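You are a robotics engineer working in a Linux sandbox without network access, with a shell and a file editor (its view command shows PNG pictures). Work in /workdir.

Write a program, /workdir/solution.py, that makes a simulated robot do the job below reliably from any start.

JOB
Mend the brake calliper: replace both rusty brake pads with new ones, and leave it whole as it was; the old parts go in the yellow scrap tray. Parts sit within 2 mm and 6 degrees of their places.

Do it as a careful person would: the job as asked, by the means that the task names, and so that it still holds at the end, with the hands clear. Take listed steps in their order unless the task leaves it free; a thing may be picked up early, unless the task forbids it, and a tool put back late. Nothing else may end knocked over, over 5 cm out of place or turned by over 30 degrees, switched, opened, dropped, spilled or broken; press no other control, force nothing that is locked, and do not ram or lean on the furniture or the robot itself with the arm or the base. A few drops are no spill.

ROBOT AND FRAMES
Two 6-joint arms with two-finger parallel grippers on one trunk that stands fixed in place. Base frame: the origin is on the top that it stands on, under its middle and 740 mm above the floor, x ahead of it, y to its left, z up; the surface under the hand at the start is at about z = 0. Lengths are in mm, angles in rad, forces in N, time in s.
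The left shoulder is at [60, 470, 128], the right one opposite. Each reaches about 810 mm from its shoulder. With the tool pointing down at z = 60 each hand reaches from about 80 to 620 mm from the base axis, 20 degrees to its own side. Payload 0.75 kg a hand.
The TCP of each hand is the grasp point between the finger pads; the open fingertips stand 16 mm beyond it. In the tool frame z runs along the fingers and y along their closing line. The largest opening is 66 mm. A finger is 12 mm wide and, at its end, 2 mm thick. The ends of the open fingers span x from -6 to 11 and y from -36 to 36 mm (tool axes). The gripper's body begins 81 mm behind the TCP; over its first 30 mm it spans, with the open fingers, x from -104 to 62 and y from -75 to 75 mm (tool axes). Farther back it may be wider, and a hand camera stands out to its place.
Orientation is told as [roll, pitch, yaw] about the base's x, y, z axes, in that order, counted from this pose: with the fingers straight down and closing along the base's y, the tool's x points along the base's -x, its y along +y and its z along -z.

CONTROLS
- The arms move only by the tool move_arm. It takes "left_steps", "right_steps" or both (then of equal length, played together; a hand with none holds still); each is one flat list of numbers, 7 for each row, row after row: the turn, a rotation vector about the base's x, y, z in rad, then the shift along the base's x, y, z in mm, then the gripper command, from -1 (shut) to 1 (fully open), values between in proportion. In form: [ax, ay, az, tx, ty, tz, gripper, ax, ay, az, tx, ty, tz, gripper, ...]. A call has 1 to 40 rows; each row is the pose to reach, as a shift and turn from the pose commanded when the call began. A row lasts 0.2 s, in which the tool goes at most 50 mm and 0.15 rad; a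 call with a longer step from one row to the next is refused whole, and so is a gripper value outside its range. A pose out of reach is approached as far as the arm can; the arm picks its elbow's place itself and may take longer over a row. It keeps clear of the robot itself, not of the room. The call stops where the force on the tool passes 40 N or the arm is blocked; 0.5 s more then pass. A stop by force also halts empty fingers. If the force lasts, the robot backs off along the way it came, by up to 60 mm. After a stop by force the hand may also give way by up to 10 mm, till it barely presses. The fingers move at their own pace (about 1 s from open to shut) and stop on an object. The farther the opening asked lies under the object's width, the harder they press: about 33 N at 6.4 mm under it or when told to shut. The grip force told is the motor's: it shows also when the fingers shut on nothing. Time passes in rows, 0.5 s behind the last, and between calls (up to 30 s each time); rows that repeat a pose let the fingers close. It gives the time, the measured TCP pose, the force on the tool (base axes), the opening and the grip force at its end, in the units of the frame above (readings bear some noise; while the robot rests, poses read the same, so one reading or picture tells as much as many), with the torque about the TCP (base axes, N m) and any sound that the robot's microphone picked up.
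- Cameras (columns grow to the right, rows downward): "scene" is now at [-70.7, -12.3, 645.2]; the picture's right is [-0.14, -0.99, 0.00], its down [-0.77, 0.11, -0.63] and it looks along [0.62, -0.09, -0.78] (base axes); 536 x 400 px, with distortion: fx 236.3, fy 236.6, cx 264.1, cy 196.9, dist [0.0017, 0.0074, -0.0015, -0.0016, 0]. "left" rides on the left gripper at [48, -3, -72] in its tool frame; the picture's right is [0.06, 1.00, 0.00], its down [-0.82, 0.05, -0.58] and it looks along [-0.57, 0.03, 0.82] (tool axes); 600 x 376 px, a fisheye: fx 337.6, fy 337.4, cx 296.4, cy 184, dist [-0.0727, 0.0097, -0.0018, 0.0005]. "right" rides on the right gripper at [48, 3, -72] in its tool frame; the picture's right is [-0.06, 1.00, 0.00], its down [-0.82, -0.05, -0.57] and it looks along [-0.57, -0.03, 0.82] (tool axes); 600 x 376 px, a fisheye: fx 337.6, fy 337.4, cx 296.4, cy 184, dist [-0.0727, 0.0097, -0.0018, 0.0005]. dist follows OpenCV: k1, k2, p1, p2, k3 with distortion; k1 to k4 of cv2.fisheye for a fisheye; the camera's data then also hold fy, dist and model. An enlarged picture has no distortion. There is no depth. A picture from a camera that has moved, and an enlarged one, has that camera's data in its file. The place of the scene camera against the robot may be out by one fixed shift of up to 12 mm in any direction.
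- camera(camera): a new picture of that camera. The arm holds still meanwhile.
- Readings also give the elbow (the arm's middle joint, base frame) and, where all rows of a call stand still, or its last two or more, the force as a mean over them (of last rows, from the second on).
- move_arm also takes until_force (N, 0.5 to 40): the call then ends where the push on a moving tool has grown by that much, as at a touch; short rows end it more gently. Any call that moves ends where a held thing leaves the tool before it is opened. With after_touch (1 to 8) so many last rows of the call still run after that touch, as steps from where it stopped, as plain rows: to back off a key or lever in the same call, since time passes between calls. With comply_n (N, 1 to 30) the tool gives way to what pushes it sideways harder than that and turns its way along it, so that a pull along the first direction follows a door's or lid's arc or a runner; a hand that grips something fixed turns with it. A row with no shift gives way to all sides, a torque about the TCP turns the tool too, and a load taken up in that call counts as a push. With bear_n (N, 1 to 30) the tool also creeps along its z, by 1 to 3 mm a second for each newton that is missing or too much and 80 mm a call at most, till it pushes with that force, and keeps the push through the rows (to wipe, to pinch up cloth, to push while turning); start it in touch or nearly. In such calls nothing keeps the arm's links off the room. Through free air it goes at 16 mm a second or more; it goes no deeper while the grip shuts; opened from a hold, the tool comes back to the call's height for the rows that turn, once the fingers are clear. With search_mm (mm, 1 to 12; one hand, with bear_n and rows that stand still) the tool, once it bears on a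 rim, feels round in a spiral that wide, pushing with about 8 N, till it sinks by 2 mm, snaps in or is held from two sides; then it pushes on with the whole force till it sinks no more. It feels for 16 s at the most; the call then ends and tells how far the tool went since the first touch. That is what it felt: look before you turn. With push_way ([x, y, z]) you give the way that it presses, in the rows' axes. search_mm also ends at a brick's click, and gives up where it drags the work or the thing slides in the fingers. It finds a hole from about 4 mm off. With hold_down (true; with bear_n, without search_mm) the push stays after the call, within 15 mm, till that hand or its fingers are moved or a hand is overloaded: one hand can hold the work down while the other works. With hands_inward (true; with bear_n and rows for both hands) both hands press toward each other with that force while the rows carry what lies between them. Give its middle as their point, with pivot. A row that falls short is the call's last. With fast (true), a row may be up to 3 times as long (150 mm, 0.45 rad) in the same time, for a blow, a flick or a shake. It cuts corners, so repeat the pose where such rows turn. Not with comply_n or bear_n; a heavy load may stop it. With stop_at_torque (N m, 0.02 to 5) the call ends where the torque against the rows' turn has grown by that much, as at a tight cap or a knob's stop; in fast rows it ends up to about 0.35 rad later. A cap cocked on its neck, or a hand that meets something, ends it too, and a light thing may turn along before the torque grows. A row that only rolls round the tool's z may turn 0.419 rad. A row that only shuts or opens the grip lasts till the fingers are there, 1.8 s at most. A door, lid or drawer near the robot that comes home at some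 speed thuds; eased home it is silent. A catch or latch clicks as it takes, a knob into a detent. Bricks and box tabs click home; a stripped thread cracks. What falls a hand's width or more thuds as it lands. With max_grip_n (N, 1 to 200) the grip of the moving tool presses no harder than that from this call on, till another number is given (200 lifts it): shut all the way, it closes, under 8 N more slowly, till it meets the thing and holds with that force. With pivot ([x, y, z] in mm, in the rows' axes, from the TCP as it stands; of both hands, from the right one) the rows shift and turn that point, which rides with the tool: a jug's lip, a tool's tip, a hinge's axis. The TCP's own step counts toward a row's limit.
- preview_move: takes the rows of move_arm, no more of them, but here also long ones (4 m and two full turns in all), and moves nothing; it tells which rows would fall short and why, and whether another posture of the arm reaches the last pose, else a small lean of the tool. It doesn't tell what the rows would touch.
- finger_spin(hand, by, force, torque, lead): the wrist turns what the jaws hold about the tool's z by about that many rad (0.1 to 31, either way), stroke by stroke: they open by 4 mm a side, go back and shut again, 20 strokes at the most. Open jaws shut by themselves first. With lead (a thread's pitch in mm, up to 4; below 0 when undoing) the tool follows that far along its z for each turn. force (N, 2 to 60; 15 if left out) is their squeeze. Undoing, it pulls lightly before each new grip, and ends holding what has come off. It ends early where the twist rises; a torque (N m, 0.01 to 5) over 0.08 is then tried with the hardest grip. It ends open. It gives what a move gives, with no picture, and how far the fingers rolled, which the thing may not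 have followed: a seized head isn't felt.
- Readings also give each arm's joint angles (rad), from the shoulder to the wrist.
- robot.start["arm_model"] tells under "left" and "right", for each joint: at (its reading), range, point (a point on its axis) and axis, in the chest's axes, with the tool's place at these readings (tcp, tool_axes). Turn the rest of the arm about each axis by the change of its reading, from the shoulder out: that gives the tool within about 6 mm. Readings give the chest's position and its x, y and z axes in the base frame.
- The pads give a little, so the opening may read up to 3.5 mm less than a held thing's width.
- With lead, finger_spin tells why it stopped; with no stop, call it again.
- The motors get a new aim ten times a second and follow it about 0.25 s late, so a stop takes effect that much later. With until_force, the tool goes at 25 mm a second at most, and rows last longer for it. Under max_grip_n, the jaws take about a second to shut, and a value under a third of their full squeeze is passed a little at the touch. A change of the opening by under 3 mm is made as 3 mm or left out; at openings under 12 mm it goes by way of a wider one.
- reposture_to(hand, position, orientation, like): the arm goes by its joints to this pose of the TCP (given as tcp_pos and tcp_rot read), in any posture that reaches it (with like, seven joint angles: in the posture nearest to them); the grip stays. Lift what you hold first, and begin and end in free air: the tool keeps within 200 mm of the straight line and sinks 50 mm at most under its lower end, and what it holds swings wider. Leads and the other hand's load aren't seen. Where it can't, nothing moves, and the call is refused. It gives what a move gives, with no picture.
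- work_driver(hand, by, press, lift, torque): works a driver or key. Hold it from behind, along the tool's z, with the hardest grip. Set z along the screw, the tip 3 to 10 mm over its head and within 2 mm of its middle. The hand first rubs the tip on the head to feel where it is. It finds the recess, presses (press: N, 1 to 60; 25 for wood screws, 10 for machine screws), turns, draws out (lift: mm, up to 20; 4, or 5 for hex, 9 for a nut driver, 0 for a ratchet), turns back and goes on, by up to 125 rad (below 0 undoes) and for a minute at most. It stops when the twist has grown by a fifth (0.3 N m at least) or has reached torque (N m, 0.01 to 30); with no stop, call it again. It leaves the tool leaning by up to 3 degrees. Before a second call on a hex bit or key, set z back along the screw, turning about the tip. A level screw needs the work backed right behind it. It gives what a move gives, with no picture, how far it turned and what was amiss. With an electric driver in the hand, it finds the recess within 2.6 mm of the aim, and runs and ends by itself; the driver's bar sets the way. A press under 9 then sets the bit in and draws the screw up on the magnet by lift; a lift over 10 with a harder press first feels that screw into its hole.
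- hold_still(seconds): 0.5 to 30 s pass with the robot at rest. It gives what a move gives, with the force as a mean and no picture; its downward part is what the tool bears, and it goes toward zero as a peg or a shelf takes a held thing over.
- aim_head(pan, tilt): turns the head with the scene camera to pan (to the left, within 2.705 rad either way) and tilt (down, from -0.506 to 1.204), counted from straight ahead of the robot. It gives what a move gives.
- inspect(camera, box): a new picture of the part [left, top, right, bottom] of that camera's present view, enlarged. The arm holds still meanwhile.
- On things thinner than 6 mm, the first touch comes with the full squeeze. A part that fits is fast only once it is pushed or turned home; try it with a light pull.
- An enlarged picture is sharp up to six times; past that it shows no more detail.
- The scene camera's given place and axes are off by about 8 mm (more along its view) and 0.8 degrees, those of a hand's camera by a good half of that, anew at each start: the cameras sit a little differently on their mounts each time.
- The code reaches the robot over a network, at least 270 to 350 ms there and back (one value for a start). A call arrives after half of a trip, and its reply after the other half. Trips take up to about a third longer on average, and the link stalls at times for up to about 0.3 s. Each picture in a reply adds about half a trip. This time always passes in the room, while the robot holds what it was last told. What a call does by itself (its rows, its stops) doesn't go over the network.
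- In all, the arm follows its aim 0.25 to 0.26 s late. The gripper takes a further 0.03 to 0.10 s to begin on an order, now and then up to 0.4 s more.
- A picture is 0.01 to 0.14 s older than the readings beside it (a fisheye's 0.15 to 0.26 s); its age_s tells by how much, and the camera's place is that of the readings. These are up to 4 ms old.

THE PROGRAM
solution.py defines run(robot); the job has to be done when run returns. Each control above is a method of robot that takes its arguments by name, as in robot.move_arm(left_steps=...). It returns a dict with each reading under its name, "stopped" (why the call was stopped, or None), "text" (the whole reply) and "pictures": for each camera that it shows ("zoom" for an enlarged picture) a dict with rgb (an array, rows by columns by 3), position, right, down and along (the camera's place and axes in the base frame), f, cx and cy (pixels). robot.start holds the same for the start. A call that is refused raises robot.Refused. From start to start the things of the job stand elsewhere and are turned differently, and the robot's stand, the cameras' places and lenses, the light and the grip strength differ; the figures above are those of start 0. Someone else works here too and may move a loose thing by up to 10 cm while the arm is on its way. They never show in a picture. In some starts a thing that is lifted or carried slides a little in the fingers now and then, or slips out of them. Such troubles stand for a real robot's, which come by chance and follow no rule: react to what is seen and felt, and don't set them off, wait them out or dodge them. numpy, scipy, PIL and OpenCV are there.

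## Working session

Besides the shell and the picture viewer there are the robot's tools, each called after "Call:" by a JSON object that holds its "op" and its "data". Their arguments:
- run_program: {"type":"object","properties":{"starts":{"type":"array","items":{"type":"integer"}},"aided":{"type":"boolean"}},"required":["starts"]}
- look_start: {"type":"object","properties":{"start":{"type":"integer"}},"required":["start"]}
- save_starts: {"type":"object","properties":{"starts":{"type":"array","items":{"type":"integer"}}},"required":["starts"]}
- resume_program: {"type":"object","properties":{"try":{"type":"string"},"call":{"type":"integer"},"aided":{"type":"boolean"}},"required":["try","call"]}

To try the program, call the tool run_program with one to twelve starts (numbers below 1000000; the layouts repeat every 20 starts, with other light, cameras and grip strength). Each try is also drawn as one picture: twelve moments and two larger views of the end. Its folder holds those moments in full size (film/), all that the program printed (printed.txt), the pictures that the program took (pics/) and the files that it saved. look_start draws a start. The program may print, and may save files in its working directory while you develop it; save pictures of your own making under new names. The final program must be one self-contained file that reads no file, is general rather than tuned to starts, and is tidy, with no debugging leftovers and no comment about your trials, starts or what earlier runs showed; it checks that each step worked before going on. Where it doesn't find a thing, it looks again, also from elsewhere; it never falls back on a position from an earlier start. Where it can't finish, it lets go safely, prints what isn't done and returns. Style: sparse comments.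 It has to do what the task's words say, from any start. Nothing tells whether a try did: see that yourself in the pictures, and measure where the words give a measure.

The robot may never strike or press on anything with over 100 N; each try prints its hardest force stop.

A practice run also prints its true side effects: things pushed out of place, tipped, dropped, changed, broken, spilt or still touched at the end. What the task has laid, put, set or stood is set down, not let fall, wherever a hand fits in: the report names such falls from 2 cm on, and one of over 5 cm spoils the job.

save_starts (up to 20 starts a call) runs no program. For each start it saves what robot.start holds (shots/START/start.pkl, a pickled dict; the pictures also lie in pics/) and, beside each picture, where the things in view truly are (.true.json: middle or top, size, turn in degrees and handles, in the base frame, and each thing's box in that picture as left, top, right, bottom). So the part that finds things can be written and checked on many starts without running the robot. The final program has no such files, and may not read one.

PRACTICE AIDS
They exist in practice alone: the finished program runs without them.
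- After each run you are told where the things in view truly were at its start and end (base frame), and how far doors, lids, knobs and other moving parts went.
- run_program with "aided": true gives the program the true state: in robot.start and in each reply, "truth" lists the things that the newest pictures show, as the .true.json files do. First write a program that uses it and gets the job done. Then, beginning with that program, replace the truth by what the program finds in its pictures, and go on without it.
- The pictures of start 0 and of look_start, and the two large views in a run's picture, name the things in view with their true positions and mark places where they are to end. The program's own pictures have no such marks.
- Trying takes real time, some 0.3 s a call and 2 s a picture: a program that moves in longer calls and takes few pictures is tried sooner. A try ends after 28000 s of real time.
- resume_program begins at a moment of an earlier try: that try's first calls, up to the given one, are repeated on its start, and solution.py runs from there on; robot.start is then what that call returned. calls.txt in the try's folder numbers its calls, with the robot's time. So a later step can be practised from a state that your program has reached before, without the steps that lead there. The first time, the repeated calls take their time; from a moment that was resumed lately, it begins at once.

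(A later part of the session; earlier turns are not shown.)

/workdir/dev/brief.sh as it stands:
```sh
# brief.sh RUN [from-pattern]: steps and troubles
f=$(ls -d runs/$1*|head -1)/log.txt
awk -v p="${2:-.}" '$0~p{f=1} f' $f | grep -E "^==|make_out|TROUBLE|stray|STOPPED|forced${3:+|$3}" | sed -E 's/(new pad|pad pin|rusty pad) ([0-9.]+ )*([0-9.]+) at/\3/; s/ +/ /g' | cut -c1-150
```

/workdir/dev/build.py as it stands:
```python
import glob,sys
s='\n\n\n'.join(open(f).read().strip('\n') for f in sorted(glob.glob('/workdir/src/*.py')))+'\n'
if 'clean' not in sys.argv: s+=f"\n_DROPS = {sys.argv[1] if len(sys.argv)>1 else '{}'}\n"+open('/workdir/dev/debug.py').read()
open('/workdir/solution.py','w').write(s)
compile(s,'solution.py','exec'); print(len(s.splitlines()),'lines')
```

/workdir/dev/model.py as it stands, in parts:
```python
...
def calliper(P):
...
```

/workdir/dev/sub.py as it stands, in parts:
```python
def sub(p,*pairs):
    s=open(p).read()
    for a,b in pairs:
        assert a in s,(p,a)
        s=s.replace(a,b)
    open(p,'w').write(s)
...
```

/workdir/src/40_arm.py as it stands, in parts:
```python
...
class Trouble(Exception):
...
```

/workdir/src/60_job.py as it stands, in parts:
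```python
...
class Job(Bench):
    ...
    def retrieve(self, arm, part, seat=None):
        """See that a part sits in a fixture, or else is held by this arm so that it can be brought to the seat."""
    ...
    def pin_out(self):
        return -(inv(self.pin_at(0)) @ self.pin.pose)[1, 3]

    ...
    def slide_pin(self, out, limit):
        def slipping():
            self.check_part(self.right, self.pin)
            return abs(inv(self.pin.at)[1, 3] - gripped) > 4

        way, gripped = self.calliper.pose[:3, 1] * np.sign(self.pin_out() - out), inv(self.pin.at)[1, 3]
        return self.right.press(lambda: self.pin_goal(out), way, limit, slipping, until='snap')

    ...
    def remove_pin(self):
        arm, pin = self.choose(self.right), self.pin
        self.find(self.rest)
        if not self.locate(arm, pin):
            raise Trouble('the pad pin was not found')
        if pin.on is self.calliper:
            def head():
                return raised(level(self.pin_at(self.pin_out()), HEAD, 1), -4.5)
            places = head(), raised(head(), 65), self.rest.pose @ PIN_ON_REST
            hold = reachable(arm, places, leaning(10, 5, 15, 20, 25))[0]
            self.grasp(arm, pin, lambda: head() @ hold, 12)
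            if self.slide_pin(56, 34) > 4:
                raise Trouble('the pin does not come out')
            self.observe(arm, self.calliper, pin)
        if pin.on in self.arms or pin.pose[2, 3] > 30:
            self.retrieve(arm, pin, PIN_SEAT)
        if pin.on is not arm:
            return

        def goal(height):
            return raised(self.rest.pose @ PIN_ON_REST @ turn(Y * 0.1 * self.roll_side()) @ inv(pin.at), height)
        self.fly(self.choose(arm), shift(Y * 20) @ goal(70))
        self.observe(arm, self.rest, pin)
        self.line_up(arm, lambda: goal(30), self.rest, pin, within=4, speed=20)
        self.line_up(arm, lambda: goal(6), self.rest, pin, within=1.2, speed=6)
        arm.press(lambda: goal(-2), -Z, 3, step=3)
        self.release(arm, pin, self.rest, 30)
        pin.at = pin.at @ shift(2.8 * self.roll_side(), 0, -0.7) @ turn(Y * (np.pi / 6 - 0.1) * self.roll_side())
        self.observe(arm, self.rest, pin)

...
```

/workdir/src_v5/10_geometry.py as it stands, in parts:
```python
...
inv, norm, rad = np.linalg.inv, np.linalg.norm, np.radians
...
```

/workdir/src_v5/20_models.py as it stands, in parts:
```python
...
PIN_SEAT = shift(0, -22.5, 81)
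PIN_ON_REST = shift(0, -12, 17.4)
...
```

```bash
cd /workdir && grep "^==" runs/030_start131/log.txt | tr '\n' ' '; echo; awk '/== fit_pad/{f=1} f' runs/030_start131/log.txt | grep -v push | grep "True" | cut -c1-120 | head -60; bash dev/brief.sh 030_start134 "STOPPED\|TROUBLE\|==\|make_out\|stray" 2>/dev/null | cut -c1-170 | head -14
```

```text
== remove_pin 12 == lay 62 == pick_up 81 == scrap 156 == lay 193 == scrap 207 == lay 234 == fit_pad 248 == fit_pad 296 == fit_pin 356 == push_pin 439 == withdraw 461 
 251 r pad stand True 0.90 tip [-1.4 20.6 92.5] F [0.8 0.6 3. ] w 33.3
 257 r pad stand True 0.96 tip [ 0.  25.3 65.3] F [ 3.   2.  -3.8] w 33.3
 263 r pad stand True 0.96 tip [-0.1 26.2 43. ] F [-2.1 -0.1 -3.2] w 33.3
 265 r pad stand True 0.97 tip [ 2.1 26.5 43.2] F [5.3 2.3 0.1] w 19.6
 270 r pad stand True 0.78 tip [ 1.2 27.3 71.2] F [ 0.2  0.3 -3.5] w 19.6
 276 r calliper True 0.64 tip [ -2.1   9.5 138.7] F [ 7.1 14.   2.4] w 19.6
 284 r calliper True 0.65 tip [ -0.1   9.7 108.3] F [4.1 5.9 2.9] w 19.6
 293 r calliper True 0.64 tip [-0.4 10.1 77.1] F [-3.1 -4.7  3.9] w 19.6
 296 r calliper True 0.62 tip [ -0.4   9.8 102.1] F [-6.3 -8.8 -3.2] w 31.7
 299 r pad stand True 0.84 tip [  0.8 -27.1  90.7] F [0.5 0.2 3.8] w 31.7
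 305 r pad stand True 0.86 tip [ -1.  -25.1  63. ] F [-0.7 -0.1 -3.8] w 31.7
 307 r pad stand True 0.88 tip [ -0.2 -25.   64.6] F [-0.5 -0.4 -3.5] w 31.7
 312 r pad stand True 0.87 tip [ -0.7 -25.1  42.9] F [-5.4 -3.5 -0.8] w 31.7
 314 r pad stand True 0.95 tip [ -0.7 -25.1  43.1] F [-5.  -2.6  0.2] w 19.6
 319 r pad stand True 0.77 tip [  1.3 -25.8  70.8] F [ 0.  -1.1 -3.9] w 19.6
 325 r calliper True 0.64 tip [ -2.3  -5.4 135.6] F [-0.1 -1.2 -4.1] w 19.6
 337 r calliper True 0.56 0.57 tip [ -1.   -8.3 109.2] F [-3.1 -5.9 -0.7] w 19.6
 342 r calliper True 0.56 0.55 tip [ -1.1  -8.4 108. ] F [-1.1 -2.3 -4.4] w 19.6
 353 r calliper True 0.58 0.58 tip [-0.8 -7.2 76.8] F [0.4 0.9 1.9] w 19.6
 356 r calliper True 0.61 tip [ -1.   -6.9 104.1] F [-0.3  0.2 -4.4] w 31.7
 359 r pin rest True 0.86 tip [  4.7 -22.4  61.5] F [0.8 0.4 2.9] w 24.7
 362 r pin rest True 0.87 tip [  2.2 -22.   34.1] F [0.3 1.1 2.8] w 24.7
 367 r pin rest True 0.82 tip [  0.9 -23.   12.4] F [-3.6 -3.8  2.9] w 24.5
 378 r pin rest True 0.83 tip [  0.1 -23.1  13.3] F [ 0.9  1.3 -4. ] w 24.7
 381 r pin rest True 0.82 tip [  1.2 -22.1  14.2] F [ 0.1 -1.1 -3.7] w 24.7
 384 r pin rest True 0.86 tip [  2.  -22.1  14.8] F [-1.5 -0.2 -0.1] w 12.4
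 392 r calliper True 0.37 0.70 tip [ -1.8 -89.8  77.5] F [ 0.4  0.3 -3.8] w 12.2
 397 r calliper True 0.66 tip [ -4.3 -96.3  81.1] F [-1.1 -2.9  0.4] w 12.2
 411 r calliper True 0.73 tip [ -1.5 -85.3  83. ] F [ 1.3  2.5 -2.2] w 12.2
 418 r calliper True 0.72 tip [ -2.  -85.   82.8] F [-0.1  0.   0.6] w 12.2
 426 r calliper True 0.76 tip [ -1.4 -62.6  82.3] F [-3.2 -4.4  0.7] w 12.1
 434 r calliper True 0.72 tip [ -3.1 -53.4  84.5] F [-0.9 -3.4  1. ] w 11.0
 438 r calliper True 0.63 tip [ -2.8 -54.3 112.2] F [ 0.7 -0.1 -3.8] w 22.9
 442 r calliper True 0.76 tip [  2.3 -71.7  99.6] F [-5.5 -6.6 -2.4] w 5.8
 447 r calliper True 0.72 tip [  2.8 -71.5  75.8] F [2.  1.7 0.4] w 5.8
 460 r calliper True 0.56 0.56 tip [  2.5 -34.9 105.6] F [-5.3 -9.5 -1.2] w 26.6
== remove_pin 12
== scrap 93
 STOPPED 121 move_arm stopped in row 6 (left hand): the held thing left the tool; the commanded pose is now the measured one
 TROUBLE 121 stopped in row 6 (left hand): the held thing left the tool; the commanded pose is now the measured one 
== recover 121
== scrap 124
 128 make_out left rusty pad [239.6 158.3 0. ] True [232.7 186.6 11.1] [ -5.8 118.3 -130.9] None [0.74, 0.74]
 128 make_out left rusty pad [239.3 206.3 0. ] True [232.7 186.6 11.1] [ -5.8 118.3 -130.9] None [0.74, 0.74]
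== pick_up 128
 stray grasp 20 [236.4 145.8 9.4] [-12. -0.1 5.1] room 4.9
== lay 158
 170 make_out left rusty pad [221.8 335.4 0. ] True [218.5 310.1 13.5] [-91.1 0.7 -0.5] scrap tray [0.77, 0.77]
== scrap 170
== lay 197
```

```bash
cd /workdir && awk '/== remove_pin/{f=1} /== scrap/{f=0} f' runs/030_start131/log.txt | cut -c1-170 | sed -n 8,48p
```

```text
 35 r calliper True 0.75 tip [ -0.1 -31.7  75.7] F [4.2 8.2 1.8] w 25.0
   36 pad pin 0.81 0.83 0.98 at [  0.  -22.4  81. ] [ 0.   0.2 -0. ]
 38 r calliper True 0.79 tip [ -0.2 -32.3  75.2] F [4.  8.1 1.1] w 11.0
   39 pad pin 0.85 0.83 0.83 at [  0.1 -22.6  80.8] [-0.  0. -0.] in hand [ 0.3 10.5  3.9] [-9.8  0.1 -0.1]
     40 push [ 0. -0.  0.] went [-0.1  0.1 -0.6] err [-0.   5.1 -0.7] F [ 8.7 16.7  0.9] w 10.8
     41 push [ 0.  -4.1  0. ] went [-0.2  0.1  0. ] err [-0.3  5.1 -1. ] F [ 2.9 13.1  0.2] w 10.8
     42 push [ 0.  -8.1  0. ] went [-0.  -0.1  0.3] err [-0.4  4.9 -0.9] F [ 0.5 16.2  0. ] w 10.8
   43 pad pin 0.90 0.90 0.89 at [ -0.4 -22.7  80.8] [ 1.1 -0.6  0.2] in hand [ 0.3 10.5  3.9] [-9.8 -0.1 -0.1]
     44 push [  0.  -12.1   0. ] went [-0.2 -1.3  1.6] err [-0.7  3.7  0.5] F [-4.2  8.8  0.4] w 10.8
   45 pad pin 0.90 0.90 0.90 at [ -0.5 -23.8  82.4] [ 0.8 -0.4  0.1] in hand [ 0.3 10.7  3.9] [-9.8 -0.4 -0.1]
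     46 push [  0.  -15.1   0. ] went [-0.  -1.4  0.1] err [-0.9  3.6  1.1] F [ 2.3 21.9  0.7] w 10.8
   47 pad pin 0.84 0.71 0.83 at [ -0.4 -25.5  82.4] [0.9 0.2 0. ] in hand [ 0.3 10.4  3.9] [-9.8 -0.5 -0.1]
     48 push [  0.1 -17.8   0. ] went [ 0.3 -5.9 -0.6] err [-0.7 -0.9  0.9] F [-1.2 18.9  1.9] w 10.8
   49 pad pin 0.89 0.88 0.89 at [ -0.  -30.8  81.6] [ 0.2  0.9 -0.1] in hand [ 0.3 10.9  3.9] [-9.8 -0.5 -0.1]
     50 push [  0.1 -17.4   0. ] went [ 0.1 -4.9  0.1] err [-0.8  0.1  1.3] F [ 3.8 24.7  3.7] w 10.8
   51 pad pin 0.90 0.91 0.92 at [  0.  -36.   81.8] [ 0.2  1.3 -0. ] in hand [ 0.3 10.6  3.9] [-9.8 -0.3 -0.1]
     52 push [  0.1 -17.3   0. ] went [-0.1 -6.7 -0.5] err [-1.  -1.7  1.2] F [ 1.7 18.9  2.8] w 11.0
   55 pad pin 0.91 0.91 0.91 at [  1.1 -47.5  79.8] [-0.8  0.7 -0.4] in hand [ 0.3 10.9  3.9] [-9.8 -0.8 -0. ]
   SOUND 56 pop
     56 push [  0. -12.   0.] went [  2.1 -15.3  -5.6] err [  2.2 -10.3  -5.7] F [ 0.9 13.3  0.6] w 11.2
   57 pad pin 0.86 0.86 0.66 at [  2.6 -65.   77.6] [2.6 1.8 1.9] in hand [-0.3  9.2  7.8] [-5.3 -0.2  2. ]
     58 push [ 0.  -2.4  0. ] went [  2.  -10.8   0.3] err [ 5.  -5.8 -5.1] F [ 5.2  6.2 -0.2] w 11.0
     59 push [ 0. -0.  0.] went [-6.5 -6.   2.6] err [ 0.3 -1.  -3.3] F [7.4 8.9 0.3] w 10.8
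     60 push [0. 0. 0.] went [ 0.2 -0.7  0.1] err [ 0.2 -0.7  0.1] F [3.1 4.8 0.5] w 10.8
 61 r calliper True 0.72 tip [ -3.2 -90.2  71.7] F [3.1 4.8 0.5] w 10.8
   62 pad pin 0.87 0.78 0.98 at [ -2.2 -78.5  77.1] [ 6.6 -0.1 -1.4] in hand [ 0.6 12.1  4.3] [ 1.4 -0.5  0.5]
== lay 62
   65 pad pin 0.74 0.74 0.74 at [-130.5   24.7   69.4] [-2.7 -0.3 -1.2] in hand [ 0.7 11.9  0.9] [-2.6 -0.1 -0.3]
   68 pad pin 0.48 0.85 0.48 at [-138.8  -23.9   75.2] [-3.5 -0.1 -1.9] in hand [ 0.1 11.4  2.4] [-2.6 -0.1 -0.3]
     73 push [-0. -0. -0.] went [-0.1 -0.2 -4.4] err [ 0.  -1.  -0.4] F [-1.4 -7.9  0.9] w 10.8
     74 push [-0. -0. -0.] went [-0.1  1.4 -4. ] err [-0.1  0.   0. ] F [ 0.5 -0.1  2.3] w 10.8
     75 push [-0. -0. -0.] went [ 0.4  1.  -3.1] err [0.3 1.2 0.9] F [-0.4  1.8  2.2] w 10.8
     76 push [-0.  -0.  -0.7] went [-0.4 -0.6 -2.2] err [-0.   1.1  1.8] F [0.9 3.  1.4] w 10.8
     77 push [0. 0. 0.] went [-0.8 -2.1 -0.7] err [-0.8 -2.1 -0.7] F [-0.9 -3.9 -1.3] w 10.8
 81 r calliper True 0.57 0.78 tip [-139.4  -47.5  150.2] F [ 0.2 -0.4 -4.5] w 65.9
 81 make_out right pad pin [196.1  30.2   0. ] True [199.6  14.    7.5] [-2.2 30.1  3.3] None [0.65, 0.7]
== pick_up 81
   stray grasp 12 [200.2   4.1   3.7] [12.   0.4  3.7] room 9.7
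 84 r calliper True 0.81 tip [-135.2  -31.1   55.6] F [-0.2 -3.   1.5] w 21.8
   86 pad pin 0.52 0.49 0.53 0.54 0.73 at [200.2  16.4   4.9] [-4.5 28.3  2. ]
 89 r calliper True 0.57 1.00 tip [-137.3  -31.1   22.9] F [-1.  -6.1  1. ] w 21.8
```

```bash
cd /workdir && cat > /tmp/e.py <<'E'
import sys; sys.path.insert(0,'dev')
from sub import *
sub('src/60_job.py',
("""            if self.slide_pin(56, 34) > 4:
                raise Trouble('the pin does not come out')
""","""            # The arm is let relax as soon as the pin is past its tight stretch.
            for out in (22, 56):
                if self.pin_out() < out and self.slide_pin(out, 34) > 4:
                    raise Trouble('the pin does not come out')
"""),
("            self.retrieve(arm, pin, PIN_SEAT)\n        if pin.on is not arm:","            self.retrieve(arm, pin, inv(self.calliper.pose) @ self.rest.pose @ PIN_ON_REST)\n        if pin.on is not arm:"),
)
E
python3 /tmp/e.py && python3 dev/build.py && awk 'length>120' src/*.py
```

```text
1564 lines
```

Call:
{"op": "run_program", "data": {"starts": [131,135,137,140,143,144,148,150,151,152,156,159]}}

```text
start 131: the program ran to its end; ended at 518 s after 368 calls; force stops 0; side effects: none; picture: runs/031_start131/film.png
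truly, at the start (base frame, mm): new brake pad middle [368.0, -190.0, 31.0], turned 98.0 degrees; new brake pad middle [374.0, -237.0, 31.0], turned -82.0 degrees; pad pin middle [345.0, 23.0, 81.0], turned -90.0 degrees; rusty brake pad middle [345.0, 36.0, 66.0], turned 90.0 degrees; rusty brake pad middle [345.0, 24.0, 66.0], turned -90.0 degrees; yellow scrap tray top [325.0, 250.0, 4.0], turned -90.0 degrees; scrap tray middle [325.0, 250.0, 14.0], turned -90.0 degrees; pin rest middle [275.0, -156.0, 7.0], turned -90.0 degrees; pad stand middle [371.0, -214.0, 10.0], turned -82.0 degrees; leaflet middle [568.0, -98.0, 133.0], turned -89.0 degrees
truly, at the end (base frame, mm): new brake pad middle [345.0, 36.0, 65.0], turned 90.0 degrees; new brake pad middle [345.0, 24.0, 66.0], turned -90.0 degrees; pad pin middle [345.0, 23.0, 81.0], turned -180.0 degrees; rusty brake pad middle [327.0, 281.0, 8.0], turned 94.0 degrees; rusty brake pad middle [324.0, 211.0, 8.0], turned 149.0 degrees; yellow scrap tray top [325.0, 250.0, 4.0], turned -90.0 degrees; roller weight middle [297.0, -516.0, 16.0], turned 0.0 degrees; roller weight middle [297.0, -560.0, 16.0], turned 0.0 degrees; roller weight middle [354.0, -516.0, 16.0], turned -180.0 degrees; roller board middle [325.0, -560.0, 4.0], turned -90.0 degrees; roller weight middle [354.0, -560.0, 16.0], turned -180.0 degrees; roller weight middle [297.0, -604.0, 16.0], turned 0.0 degrees; scrap tray middle [325.0, 250.0, 14.0], turned -90.0 degrees; slide guide middle [424.0, -500.0, 9.0], turned 0.0 degrees; roller weight middle [354.0, -604.0, 16.0], turned -180.0 degrees; slide guide middle [424.0, -550.0, 9.0], turned 0.0 degrees
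Done.
calls 368 pictures 107

start 135: the program ran to its end; ended at 616 s after 424 calls; force stops 0; side effects: none; picture: runs/031_start135/film.png
truly, at the start (base frame, mm): new brake pad middle [309.0, -131.0, 31.0], turned 129.0 degrees; new brake pad middle [339.0, -168.0, 31.0], turned -51.0 degrees; pad pin middle [245.0, 73.0, 81.0], turned -90.0 degrees; rusty brake pad middle [245.0, 86.0, 66.0], turned 90.0 degrees; rusty brake pad middle [245.0, 74.0, 66.0], turned -90.0 degrees; yellow scrap tray top [225.0, 300.0, 4.0], turned -90.0 degrees; leaflet middle [506.0, -67.0, 133.0], turned -94.0 degrees; pad stand middle [324.0, -149.0, 10.0], turned -51.0 degrees; scrap tray middle [225.0, 300.0, 14.0], turned -90.0 degrees; pin rest middle [175.0, -106.0, 7.0], turned -90.0 degrees; slide guide middle [324.0, -450.0, 9.0], turned 0.0 degrees
truly, at the end (base frame, mm): new brake pad middle [245.0, 86.0, 65.0], turned 90.0 degrees; new brake pad middle [245.0, 74.0, 66.0], turned -90.0 degrees; pad pin middle [245.0, 73.0, 81.0], turned 89.0 degrees; rusty brake pad middle [226.0, 342.0, 8.0], turned 154.0 degrees; rusty brake pad middle [225.0, 263.0, 8.0], turned -115.0 degrees; yellow scrap tray top [225.0, 300.0, 4.0], turned -90.0 degrees; roller weight middle [254.0, -466.0, 16.0], turned -180.0 degrees; roller weight middle [197.0, -466.0, 16.0], turned 0.0 degrees; roller weight middle [254.0, -510.0, 16.0], turned -180.0 degrees; roller weight middle [197.0, -510.0, 16.0], turned 0.0 degrees; slide guide middle [324.0, -450.0, 9.0], turned 0.0 degrees; scrap tray middle [225.0, 300.0, 14.0], turned -90.0 degrees; roller board middle [225.0, -510.0, 4.0], turned -90.0 degrees; slide guide middle [324.0, -500.0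, 9.0], turned 0.0 degrees; roller weight middle [254.0, -554.0, 16.0], turned -180.0 degrees; roller weight middle [197.0, -554.0, 16.0], turned 0.0 degrees
   STOPPED 227 move_arm stopped in row 6 (right hand): the held thing left the tool; the commanded pose is now the measured one
   TROUBLE 227 stopped in row 6 (right hand): the held thing left the tool; the commanded pose is now the measured one 
Done.
calls 424 pictures 122

start 137: the program ran to its end; ended at 506 s after 343 calls; force stops 0; side effects: none; picture: runs/031_start137/film.png
truly, at the start (base frame, mm): new brake pad middle [310.0, -196.0, 31.0], turned 114.0 degrees; new brake pad middle [329.0, -239.0, 31.0], turned -66.0 degrees; pad pin middle [295.0, 23.0, 81.0], turned -90.0 degrees; rusty brake pad middle [295.0, 36.0, 66.0], turned 90.0 degrees; rusty brake pad middle [295.0, 24.0, 66.0], turned -90.0 degrees; yellow scrap tray top [275.0, 250.0, 4.0], turned -90.0 degrees; pad stand middle [319.0, -218.0, 10.0], turned -66.0 degrees; pin rest middle [225.0, -156.0, 7.0], turned -90.0 degrees; leaflet middle [549.0, -134.0, 133.0], turned -95.0 degrees; scrap tray middle [275.0, 250.0, 14.0], turned -90.0 degrees; slide guide middle [373.0, -500.0, 9.0], turned 0.0 degrees; roller weight middle [304.0, -516.0, 16.0], turned -180.0 degrees; roller weight middle [246.0, -516.0, 16.0], turned 0.0 degrees
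truly, at the end (base frame, mm): new brake pad middle [295.0, 36.0, 65.0], turned 90.0 degrees; new brake pad middle [295.0, 24.0, 66.0], turned -90.0 degrees; pad pin middle [295.0, 22.0, 81.0], turned -48.0 degrees; rusty brake pad middle [276.0, 286.0, 8.0], turned 63.0 degrees; rusty brake pad middle [273.0, 214.0, 8.0], turned -74.0 degrees; yellow scrap tray top [275.0, 250.0, 4.0], turned -90.0 degrees; roller weight middle [246.0, -516.0, 16.0], turned 0.0 degrees; roller weight middle [304.0, -516.0, 16.0], turned -180.0 degrees; roller weight middle [246.0, -560.0, 16.0], turned 0.0 degrees; roller weight middle [304.0, -560.0, 16.0], turned -180.0 degrees; roller board middle [275.0, -560.0, 4.0], turned -90.0 degrees; slide guide middle [373.0, -500.0, 9.0], turned 0.0 degrees; scrap tray middle [275.0, 250.0, 14.0], turned -90.0 degrees; roller weight middle [246.0, -604.0, 16.0], turned 0.0 degrees; roller weight middle [304.0, -604.0, 16.0], turned -180.0 degrees; slide guide middle [373.0, -550.0, 9.0], turned 0.0 degrees
Done.
calls 343 pictures 99

start 140: the program ran to its end; ended at 522 s after 349 calls; force stops 0; side effects: none; picture: runs/031_start140/film.png
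truly, at the start (base frame, mm): new brake pad middle [249.0, -273.0, 31.0], turned 80.0 degrees; new brake pad middle [241.0, -319.0, 31.0], turned -100.0 degrees; pad pin middle [245.0, -77.0, 81.0], turned -90.0 degrees; rusty brake pad middle [245.0, -64.0, 66.0], turned 90.0 degrees; rusty brake pad middle [245.0, -76.0, 66.0], turned -90.0 degrees; yellow scrap tray top [225.0, 150.0, 4.0], turned -90.0 degrees; leaflet middle [478.0, -204.0, 133.0], turned -85.0 degrees; pad stand middle [245.0, -296.0, 10.0], turned -100.0 degrees; spring bolt middle [275.0, 635.0, 15.0], turned -90.0 degrees; pin rest middle [175.0, -256.0, 7.0], turned -90.0 degrees; spring bolt middle [235.0, 635.0, 15.0], turned -90.0 degrees; bolt block middle [215.0, 635.0, 8.0], turned -90.0 degrees; spring bolt middle [195.0, 635.0, 15.0], turned -90.0 degrees; slide guide middle [323.0, -600.0, 9.0], turned 0.0 degrees; spring bolt middle [155.0, 635.0, 15.0], turned -90.0 degrees; steel plate middle [310.0, 745.0, 13.0], turned -90.0 degrees
truly, at the end (base frame, mm): new brake pad middle [245.0, -64.0, 66.0], turned 90.0 degrees; new brake pad middle [245.0, -76.0, 66.0], turned -90.0 degrees; pad pin middle [245.0, -77.0, 81.0], turned -19.0 degrees; rusty brake pad middle [224.0, 179.0, 8.0], turned 116.0 degrees; rusty brake pad middle [223.0, 116.0, 8.0], turned -79.0 degrees; yellow scrap tray top [225.0, 150.0, 4.0], turned -90.0 degrees; pad stand middle [245.0, -296.0, 10.0], turned -99.0 degrees; pin rest middle [176.0, -255.0, 7.0], turned -90.0 degrees; roller weight middle [254.0, -616.0, 16.0], turned -180.0 degrees; spring bolt middle [235.0, 635.0, 15.0], turned -90.0 degrees; roller weight middle [196.0, -616.0, 16.0], turned 0.0 degrees; spring bolt middle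 [195.0, 635.0, 15.0], turned -90.0 degrees; spring bolt middle [275.0, 635.0, 15.0], turned -90.0 degrees; slide guide middle [323.0, -600.0, 9.0], turned 0.0 degrees; bolt block middle [215.0, 635.0, 8.0], turned -90.0 degrees; spring bolt middle [155.0, 635.0, 15.0], turned -90.0 degrees
Done.
calls 349 pictures 102

start 143: the program ran to its end; ended at 432 s after 317 calls; force stops 0; side effects: none; picture: runs/031_start143/film.png
truly, at the start (base frame, mm): new brake pad middle [197.0, -232.0, 31.0], turned 66.0 degrees; new brake pad middle [178.0, -275.0, 31.0], turned -114.0 degrees; pad pin middle [145.0, -77.0, 81.0], turned -90.0 degrees; rusty brake pad middle [145.0, -64.0, 66.0], turned 90.0 degrees; rusty brake pad middle [145.0, -76.0, 66.0], turned -90.0 degrees; yellow scrap tray top [125.0, 150.0, 4.0], turned -90.0 degrees; leaflet middle [371.0, -180.0, 133.0], turned -90.0 degrees; pad stand middle [188.0, -253.0, 10.0], turned -114.0 degrees; spring bolt middle [175.0, 635.0, 15.0], turned -90.0 degrees; slide guide middle [223.0, -600.0, 9.0], turned 0.0 degrees; pin rest middle [75.0, -256.0, 7.0], turned -90.0 degrees; roller weight middle [154.0, -616.0, 16.0], turned -180.0 degrees; slide guide middle [223.0, -650.0, 9.0], turned 0.0 degrees; bolt block middle [115.0, 635.0, 8.0], turned -90.0 degrees; steel plate middle [210.0, 745.0, 13.0], turned -90.0 degrees; plate rest middle [210.0, 745.0, 6.0], turned -90.0 degrees
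truly, at the end (base frame, mm): new brake pad middle [145.0, -64.0, 66.0], turned 90.0 degrees; new brake pad middle [145.0, -76.0, 66.0], turned -90.0 degrees; pad pin middle [145.0, -77.0, 81.0], turned -1.0 degrees; rusty brake pad middle [123.0, 177.0, 8.0], turned -83.0 degrees; rusty brake pad middle [128.0, 119.0, 8.0], turned -45.0 degrees; yellow scrap tray top [125.0, 150.0, 4.0], turned -90.0 degrees; pad stand middle [187.0, -254.0, 10.0], turned -115.0 degrees; slide guide middle [223.0, -600.0, 9.0], turned 0.0 degrees; roller weight middle [154.0, -616.0, 16.0], turned -180.0 degrees; spring bolt middle [175.0, 635.0, 15.0], turned -90.0 degrees; slide guide middle [223.0, -650.0, 9.0], turned 0.0 degrees; roller weight middle [96.0, -616.0, 16.0], turned 0.0 degrees; spring bolt middle [135.0, 635.0, 15.0], turned -90.0 degrees; leaflet middle [371.0, -180.0, 133.0], turned -90.0 degrees; pin rest middle [74.0, -256.0, 7.0], turned -90.0 degrees; roller weight middle [154.0, -660.0, 16.0], turned -180.0 degrees
Done.
calls 317 pictures 99

start 144: the program ran to its end; ended at 437 s after 309 calls; force stops 0; side effects: none; picture: runs/031_start144/film.png
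truly, at the start (base frame, mm): new brake pad middle [296.0, -165.0, 31.0], turned 53.0 degrees; new brake pad middle [268.0, -203.0, 31.0], turned -127.0 degrees; pad pin middle [245.0, 23.0, 81.0], turned -90.0 degrees; rusty brake pad middle [245.0, 36.0, 66.0], turned 90.0 degrees; rusty brake pad middle [245.0, 24.0, 66.0], turned -90.0 degrees; yellow scrap tray top [225.0, 250.0, 4.0], turned -90.0 degrees; leaflet middle [501.0, -139.0, 133.0], turned -82.0 degrees; pad stand middle [282.0, -184.0, 10.0], turned -127.0 degrees; scrap tray middle [225.0, 250.0, 14.0], turned -90.0 degrees; pin rest middle [175.0, -156.0, 7.0], turned -90.0 degrees
truly, at the end (base frame, mm): new brake pad middle [245.0, 36.0, 65.0], turned 90.0 degrees; new brake pad middle [246.0, 24.0, 66.0], turned -90.0 degrees; pad pin middle [245.0, 22.0, 81.0], turned -180.0 degrees; rusty brake pad middle [224.0, 287.0, 8.0], turned 68.0 degrees; rusty brake pad middle [224.0, 213.0, 8.0], turned -77.0 degrees; yellow scrap tray top [225.0, 250.0, 4.0], turned -90.0 degrees; roller weight middle [197.0, -516.0, 16.0], turned 0.0 degrees; roller weight middle [254.0, -516.0, 16.0], turned -180.0 degrees; slide guide middle [324.0, -500.0, 9.0], turned 0.0 degrees; roller weight middle [197.0, -560.0, 16.0], turned 0.0 degrees; roller weight middle [254.0, -560.0, 16.0], turned -180.0 degrees; roller board middle [225.0, -560.0, 4.0], turned -90.0 degrees; scrap tray middle [225.0, 250.0, 14.0], turned -90.0 degrees; slide guide middle [324.0, -550.0, 9.0], turned 0.0 degrees; roller weight middle [197.0, -604.0, 16.0], turned 0.0 degrees; roller weight middle [254.0, -604.0, 16.0], turned -180.0 degrees
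Done.
calls 309 pictures 100

start 148: the program ran to its end; ended at 537 s after 379 calls; force stops 1, the hardest at 40 N; side effects: none; picture: runs/031_start148/film.png
truly, at the start (base frame, mm): new brake pad middle [333.0, -120.0, 31.0], turned 126.0 degrees; new brake pad middle [361.0, -159.0, 31.0], turned -54.0 degrees; pad pin middle [295.0, 23.0, 81.0], turned -90.0 degrees; rusty brake pad middle [295.0, 36.0, 66.0], turned 90.0 degrees; rusty brake pad middle [295.0, 24.0, 66.0], turned -90.0 degrees; yellow scrap tray top [275.0, 250.0, 4.0], turned -90.0 degrees; scrap tray middle [275.0, 250.0, 14.0], turned -90.0 degrees; pin rest middle [225.0, -156.0, 7.0], turned -90.0 degrees; pad stand middle [347.0, -139.0, 10.0], turned -54.0 degrees; leaflet middle [559.0, -65.0, 133.0], turned -92.0 degrees
truly, at the end (base frame, mm): new brake pad middle [295.0, 36.0, 66.0], turned 90.0 degrees; new brake pad middle [295.0, 24.0, 66.0], turned -90.0 degrees; pad pin middle [295.0, 23.0, 81.0], turned 0.0 degrees; rusty brake pad middle [276.0, 283.0, 8.0], turned 87.0 degrees; rusty brake pad middle [274.0, 212.0, 8.0], turned -127.0 degrees; yellow scrap tray top [275.0, 250.0, 4.0], turned -90.0 degrees; roller weight middle [247.0, -516.0, 16.0], turned 0.0 degrees; roller weight middle [304.0, -516.0, 16.0], turned -180.0 degrees; roller weight middle [247.0, -560.0, 16.0], turned 0.0 degrees; roller weight middle [304.0, -560.0, 16.0], turned -180.0 degrees; roller board middle [275.0, -560.0, 4.0], turned -90.0 degrees; slide guide middle [374.0, -500.0, 9.0], turned 0.0 degrees; scrap tray middle [275.0, 250.0, 14.0], turned -90.0 degrees; roller weight middle [247.0, -604.0, 16.0], turned 0.0 degrees; roller weight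 middle [304.0, -604.0, 16.0], turned -180.0 degrees; slide guide middle [374.0, -550.0, 9.0], turned 0.0 degrees
   STOPPED 350 move_arm stopped in row 4 (right hand): the force on the tool passed its limit at 40 N (the readings are from after the stop); the commanded pose is now the measured one
   TROUBLE 350 stopped in row 4 (right hand): the force on the tool passed its limit at 40 N (the readings are from after the stop); the commanded pose is now the measured one 
Done.
calls 379 pictures 105

start 150: the program ran to its end; ended at 486 s after 340 calls; force stops 0; side effects: none; picture: runs/031_start150/film.png
truly, at the start (base frame, mm): new brake pad middle [200.0, -274.0, 31.0], turned 83.0 degrees; new brake pad middle [194.0, -321.0, 31.0], turned -97.0 degrees; pad pin middle [195.0, -77.0, 81.0], turned -90.0 degrees; rusty brake pad middle [195.0, -64.0, 66.0], turned 90.0 degrees; rusty brake pad middle [195.0, -76.0, 66.0], turned -90.0 degrees; yellow scrap tray top [175.0, 150.0, 4.0], turned -90.0 degrees; spring bolt middle [225.0, 635.0, 15.0], turned -90.0 degrees; spring bolt middle [185.0, 635.0, 15.0], turned -90.0 degrees; pad stand middle [197.0, -298.0, 10.0], turned -97.0 degrees; leaflet middle [428.0, -147.0, 133.0], turned -87.0 degrees; spring bolt middle [145.0, 635.0, 15.0], turned -90.0 degrees; bolt block middle [165.0, 635.0, 8.0], turned -90.0 degrees; spring bolt middle [105.0, 635.0, 15.0], turned -90.0 degrees; slide guide middle [274.0, -600.0, 9.0], turned 0.0 degrees; pin rest middle [125.0, -256.0, 7.0], turned -90.0 degrees; roller weight middle [204.0, -616.0, 16.0], turned -180.0 degrees
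truly, at the end (base frame, mm): new brake pad middle [195.0, -64.0, 66.0], turned 90.0 degrees; new brake pad middle [195.0, -76.0, 66.0], turned -90.0 degrees; pad pin middle [195.0, -77.0, 81.0], turned -15.0 degrees; rusty brake pad middle [175.0, 179.0, 8.0], turned 103.0 degrees; rusty brake pad middle [173.0, 114.0, 8.0], turned -88.0 degrees; yellow scrap tray top [175.0, 150.0, 4.0], turned -90.0 degrees; pad stand middle [197.0, -299.0, 10.0], turned -97.0 degrees; slide guide middle [274.0, -600.0, 9.0], turned 0.0 degrees; roller weight middle [204.0, -616.0, 16.0], turned -180.0 degrees; roller weight middle [147.0, -616.0, 16.0], turned 0.0 degrees; pin rest middle [125.0, -255.0, 7.0], turned -90.0 degrees; bolt block middle [165.0, 635.0, 8.0], turned -90.0 degrees; roller weight middle [204.0, -660.0, 16.0], turned -180.0 degrees; slide guide middle [274.0, -650.0, 9.0], turned 0.0 degrees; roller weight middle [147.0, -660.0, 16.0], turned 0.0 degrees; roller board middle [175.0, -660.0, 4.0], turned -90.0 degrees
Done.
calls 340 pictures 98

start 151: the program ran to its end; ended at 522 s after 360 calls; force stops 0; side effects: none; picture: runs/031_start151/film.png
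truly, at the start (base frame, mm): new brake pad middle [368.0, -190.0, 31.0], turned 98.0 degrees; new brake pad middle [374.0, -237.0, 31.0], turned -82.0 degrees; pad pin middle [345.0, 23.0, 81.0], turned -90.0 degrees; rusty brake pad middle [345.0, 36.0, 66.0], turned 90.0 degrees; rusty brake pad middle [345.0, 24.0, 66.0], turned -90.0 degrees; yellow scrap tray top [325.0, 250.0, 4.0], turned -90.0 degrees; pin rest middle [275.0, -156.0, 7.0], turned -90.0 degrees; pad stand middle [371.0, -214.0, 10.0], turned -82.0 degrees; scrap tray middle [325.0, 250.0, 14.0], turned -90.0 degrees; leaflet middle [568.0, -98.0, 133.0], turned -89.0 degrees
truly, at the end (base frame, mm): new brake pad middle [346.0, 36.0, 65.0], turned 90.0 degrees; new brake pad middle [344.0, 24.0, 66.0], turned -90.0 degrees; pad pin middle [345.0, 23.0, 81.0], turned -43.0 degrees; rusty brake pad middle [324.0, 292.0, 8.0], turned 16.0 degrees; rusty brake pad middle [323.0, 214.0, 8.0], turned -73.0 degrees; yellow scrap tray top [325.0, 250.0, 4.0], turned -90.0 degrees; roller weight middle [297.0, -516.0, 16.0], turned 0.0 degrees; roller weight middle [297.0, -560.0, 16.0], turned 0.0 degrees; roller weight middle [354.0, -516.0, 16.0], turned -180.0 degrees; roller board middle [325.0, -560.0, 4.0], turned -90.0 degrees; roller weight middle [354.0, -560.0, 16.0], turned -180.0 degrees; roller weight middle [297.0, -604.0, 16.0], turned 0.0 degrees; scrap tray middle [325.0, 250.0, 14.0], turned -90.0 degrees; slide guide middle [424.0, -500.0, 9.0], turned 0.0 degrees; roller weight middle [354.0, -604.0, 16.0], turned -180.0 degrees; slide guide middle [424.0, -550.0, 9.0], turned 0.0 degrees
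Done.
calls 360 pictures 109

start 152: the program ran to its end; ended at 547 s after 382 calls; force stops 0; side effects: none; picture: runs/031_start152/film.png
truly, at the start (base frame, mm): new brake pad middle [370.0, -291.0, 31.0], turned 81.0 degrees; new brake pad middle [362.0, -337.0, 31.0], turned -99.0 degrees; pad pin middle [345.0, -77.0, 81.0], turned -90.0 degrees; rusty brake pad middle [345.0, -64.0, 66.0], turned 90.0 degrees; rusty brake pad middle [345.0, -76.0, 66.0], turned -90.0 degrees; yellow scrap tray top [325.0, 150.0, 4.0], turned -90.0 degrees; pad stand middle [366.0, -314.0, 10.0], turned -99.0 degrees; scrap tray middle [325.0, 150.0, 14.0], turned -90.0 degrees; pin rest middle [275.0, -256.0, 7.0], turned -90.0 degrees; leaflet middle [590.0, -92.0, 133.0], turned -84.0 degrees; slide guide middle [424.0, -600.0, 9.0], turned 0.0 degrees; roller weight middle [354.0, -616.0, 16.0], turned -180.0 degrees; roller weight middle [297.0, -616.0, 16.0], turned 0.0 degrees; slide guide middle [424.0, -650.0, 9.0], turned 0.0 degrees; roller weight middle [354.0, -660.0, 16.0], turned -180.0 degrees; roller weight middle [297.0, -660.0, 16.0], turned 0.0 degrees
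truly, at the end (base frame, mm): new brake pad middle [345.0, -64.0, 66.0], turned 90.0 degrees; new brake pad middle [345.0, -76.0, 66.0], turned -90.0 degrees; pad pin middle [345.0, -78.0, 81.0], turned -49.0 degrees; rusty brake pad middle [324.0, 181.0, 8.0], turned 103.0 degrees; rusty brake pad middle [325.0, 115.0, 8.0], turned -87.0 degrees; yellow scrap tray top [325.0, 150.0, 4.0], turned -90.0 degrees; pad stand middle [366.0, -317.0, 10.0], turned -99.0 degrees; pin rest middle [275.0, -256.0, 7.0], turned -90.0 degrees; spring bolt middle [255.0, 635.0, 15.0], turned -90.0 degrees; spring bolt middle [295.0, 635.0, 15.0], turned -90.0 degrees; roller weight middle [297.0, -616.0, 16.0], turned 0.0 degrees; bolt block middle [315.0, 635.0, 8.0], turned -90.0 degrees; roller weight middle [354.0, -616.0, 16.0], turned -180.0 degrees; spring bolt middle [375.0, 635.0, 15.0], turned -90.0 degrees; roller weight middle [297.0, -660.0, 16.0], turned 0.0 degrees; roller board middle [325.0, -660.0, 4.0], turned -90.0 degrees
   TROUBLE 327 the pin does not enter its hole 
Done.
calls 382 pictures 111

start 156: the program ran to its end; ended at 473 s after 350 calls; force stops 0; side effects: none; picture: runs/031_start156/film.png
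truly, at the start (base frame, mm): new brake pad middle [169.0, -279.0, 31.0], turned 122.0 degrees; new brake pad middle [194.0, -319.0, 31.0], turned -58.0 degrees; pad pin middle [145.0, -77.0, 81.0], turned -90.0 degrees; rusty brake pad middle [145.0, -64.0, 66.0], turned 90.0 degrees; rusty brake pad middle [145.0, -76.0, 66.0], turned -90.0 degrees; yellow scrap tray top [125.0, 150.0, 4.0], turned -90.0 degrees; pad stand middle [181.0, -299.0, 10.0], turned -58.0 degrees; leaflet middle [366.0, -75.0, 133.0], turned -95.0 degrees; spring bolt middle [175.0, 635.0, 15.0], turned -90.0 degrees; spring bolt middle [135.0, 635.0, 15.0], turned -90.0 degrees; bolt block middle [115.0, 635.0, 8.0], turned -90.0 degrees; spring bolt middle [95.0, 635.0, 15.0], turned -90.0 degrees; pin rest middle [75.0, -256.0, 7.0], turned -90.0 degrees; spring bolt middle [55.0, 635.0, 15.0], turned -90.0 degrees; steel plate middle [210.0, 745.0, 13.0], turned -90.0 degrees; plate rest middle [210.0, 745.0, 6.0], turned -90.0 degrees
truly, at the end (base frame, mm): new brake pad middle [145.0, -64.0, 66.0], turned 90.0 degrees; new brake pad middle [146.0, -76.0, 66.0], turned -90.0 degrees; pad pin middle [145.0, -77.0, 81.0], turned -44.0 degrees; rusty brake pad middle [124.0, 180.0, 8.0], turned -178.0 degrees; rusty brake pad middle [123.0, 123.0, 8.0], turned 131.0 degrees; yellow scrap tray top [125.0, 150.0, 4.0], turned -90.0 degrees; pad stand middle [182.0, -299.0, 10.0], turned -58.0 degrees; slide guide middle [224.0, -600.0, 9.0], turned 0.0 degrees; roller weight middle [154.0, -616.0, 16.0], turned -180.0 degrees; roller weight middle [97.0, -616.0, 16.0], turned 0.0 degrees; slide guide middle [224.0, -650.0, 9.0], turned 0.0 degrees; pin rest middle [72.0,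 -254.0, 7.0], turned -90.0 degrees; roller weight middle [154.0, -660.0, 16.0], turned -180.0 degrees; bolt block middle [115.0, 635.0, 8.0], turned -90.0 degrees; roller board middle [125.0, -660.0, 4.0], turned -90.0 degrees; slide guide middle [224.0, -700.0, 9.0], turned 0.0 degrees
Done.
calls 350 pictures 107

start 159: the program ran to its end; ended at 493 s after 323 calls; force stops 0; side effects: none; picture: runs/031_start159/film.png
truly, at the start (base frame, mm): new brake pad middle [323.0, -155.0, 31.0], turned 85.0 degrees; new brake pad middle [319.0, -202.0, 31.0], turned -95.0 degrees; pad pin middle [295.0, 23.0, 81.0], turned -90.0 degrees; rusty brake pad middle [295.0, 36.0, 66.0], turned 90.0 degrees; rusty brake pad middle [295.0, 24.0, 66.0], turned -90.0 degrees; yellow scrap tray top [275.0, 250.0, 4.0], turned -90.0 degrees; pad stand middle [321.0, -179.0, 10.0], turned -95.0 degrees; pin rest middle [225.0, -156.0, 7.0], turned -90.0 degrees; leaflet middle [548.0, -138.0, 133.0], turned -81.0 degrees; scrap tray middle [275.0, 250.0, 14.0], turned -90.0 degrees; slide guide middle [374.0, -500.0, 9.0], turned 0.0 degrees; roller weight middle [304.0, -516.0, 16.0], turned -180.0 degrees; roller weight middle [247.0, -516.0, 16.0], turned 0.0 degrees
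truly, at the end (base frame, mm): new brake pad middle [296.0, 36.0, 65.0], turned 90.0 degrees; new brake pad middle [296.0, 24.0, 66.0], turned -90.0 degrees; pad pin middle [295.0, 23.0, 81.0], turned 50.0 degrees; rusty brake pad middle [271.0, 278.0, 8.0], turned 63.0 degrees; rusty brake pad middle [275.0, 214.0, 8.0], turned 13.0 degrees; yellow scrap tray top [275.0, 250.0, 4.0], turned -90.0 degrees; roller weight middle [247.0, -516.0, 16.0], turned 0.0 degrees; roller weight middle [304.0, -516.0, 16.0], turned -180.0 degrees; roller weight middle [247.0, -560.0, 16.0], turned 0.0 degrees; roller weight middle [304.0, -560.0, 16.0], turned -180.0 degrees; roller board middle [275.0, -560.0, 4.0], turned -90.0 degrees; slide guide middle [374.0, -500.0, 9.0], turned 0.0 degrees; scrap tray middle [275.0, 250.0, 14.0], turned -90.0 degrees; roller weight middle [247.0, -604.0, 16.0], turned 0.0 degrees; roller weight middle [304.0, -604.0, 16.0], turned -180.0 degrees; slide guide middle [374.0, -550.0, 9.0], turned 0.0 degrees
Done.
calls 323 pictures 97
```

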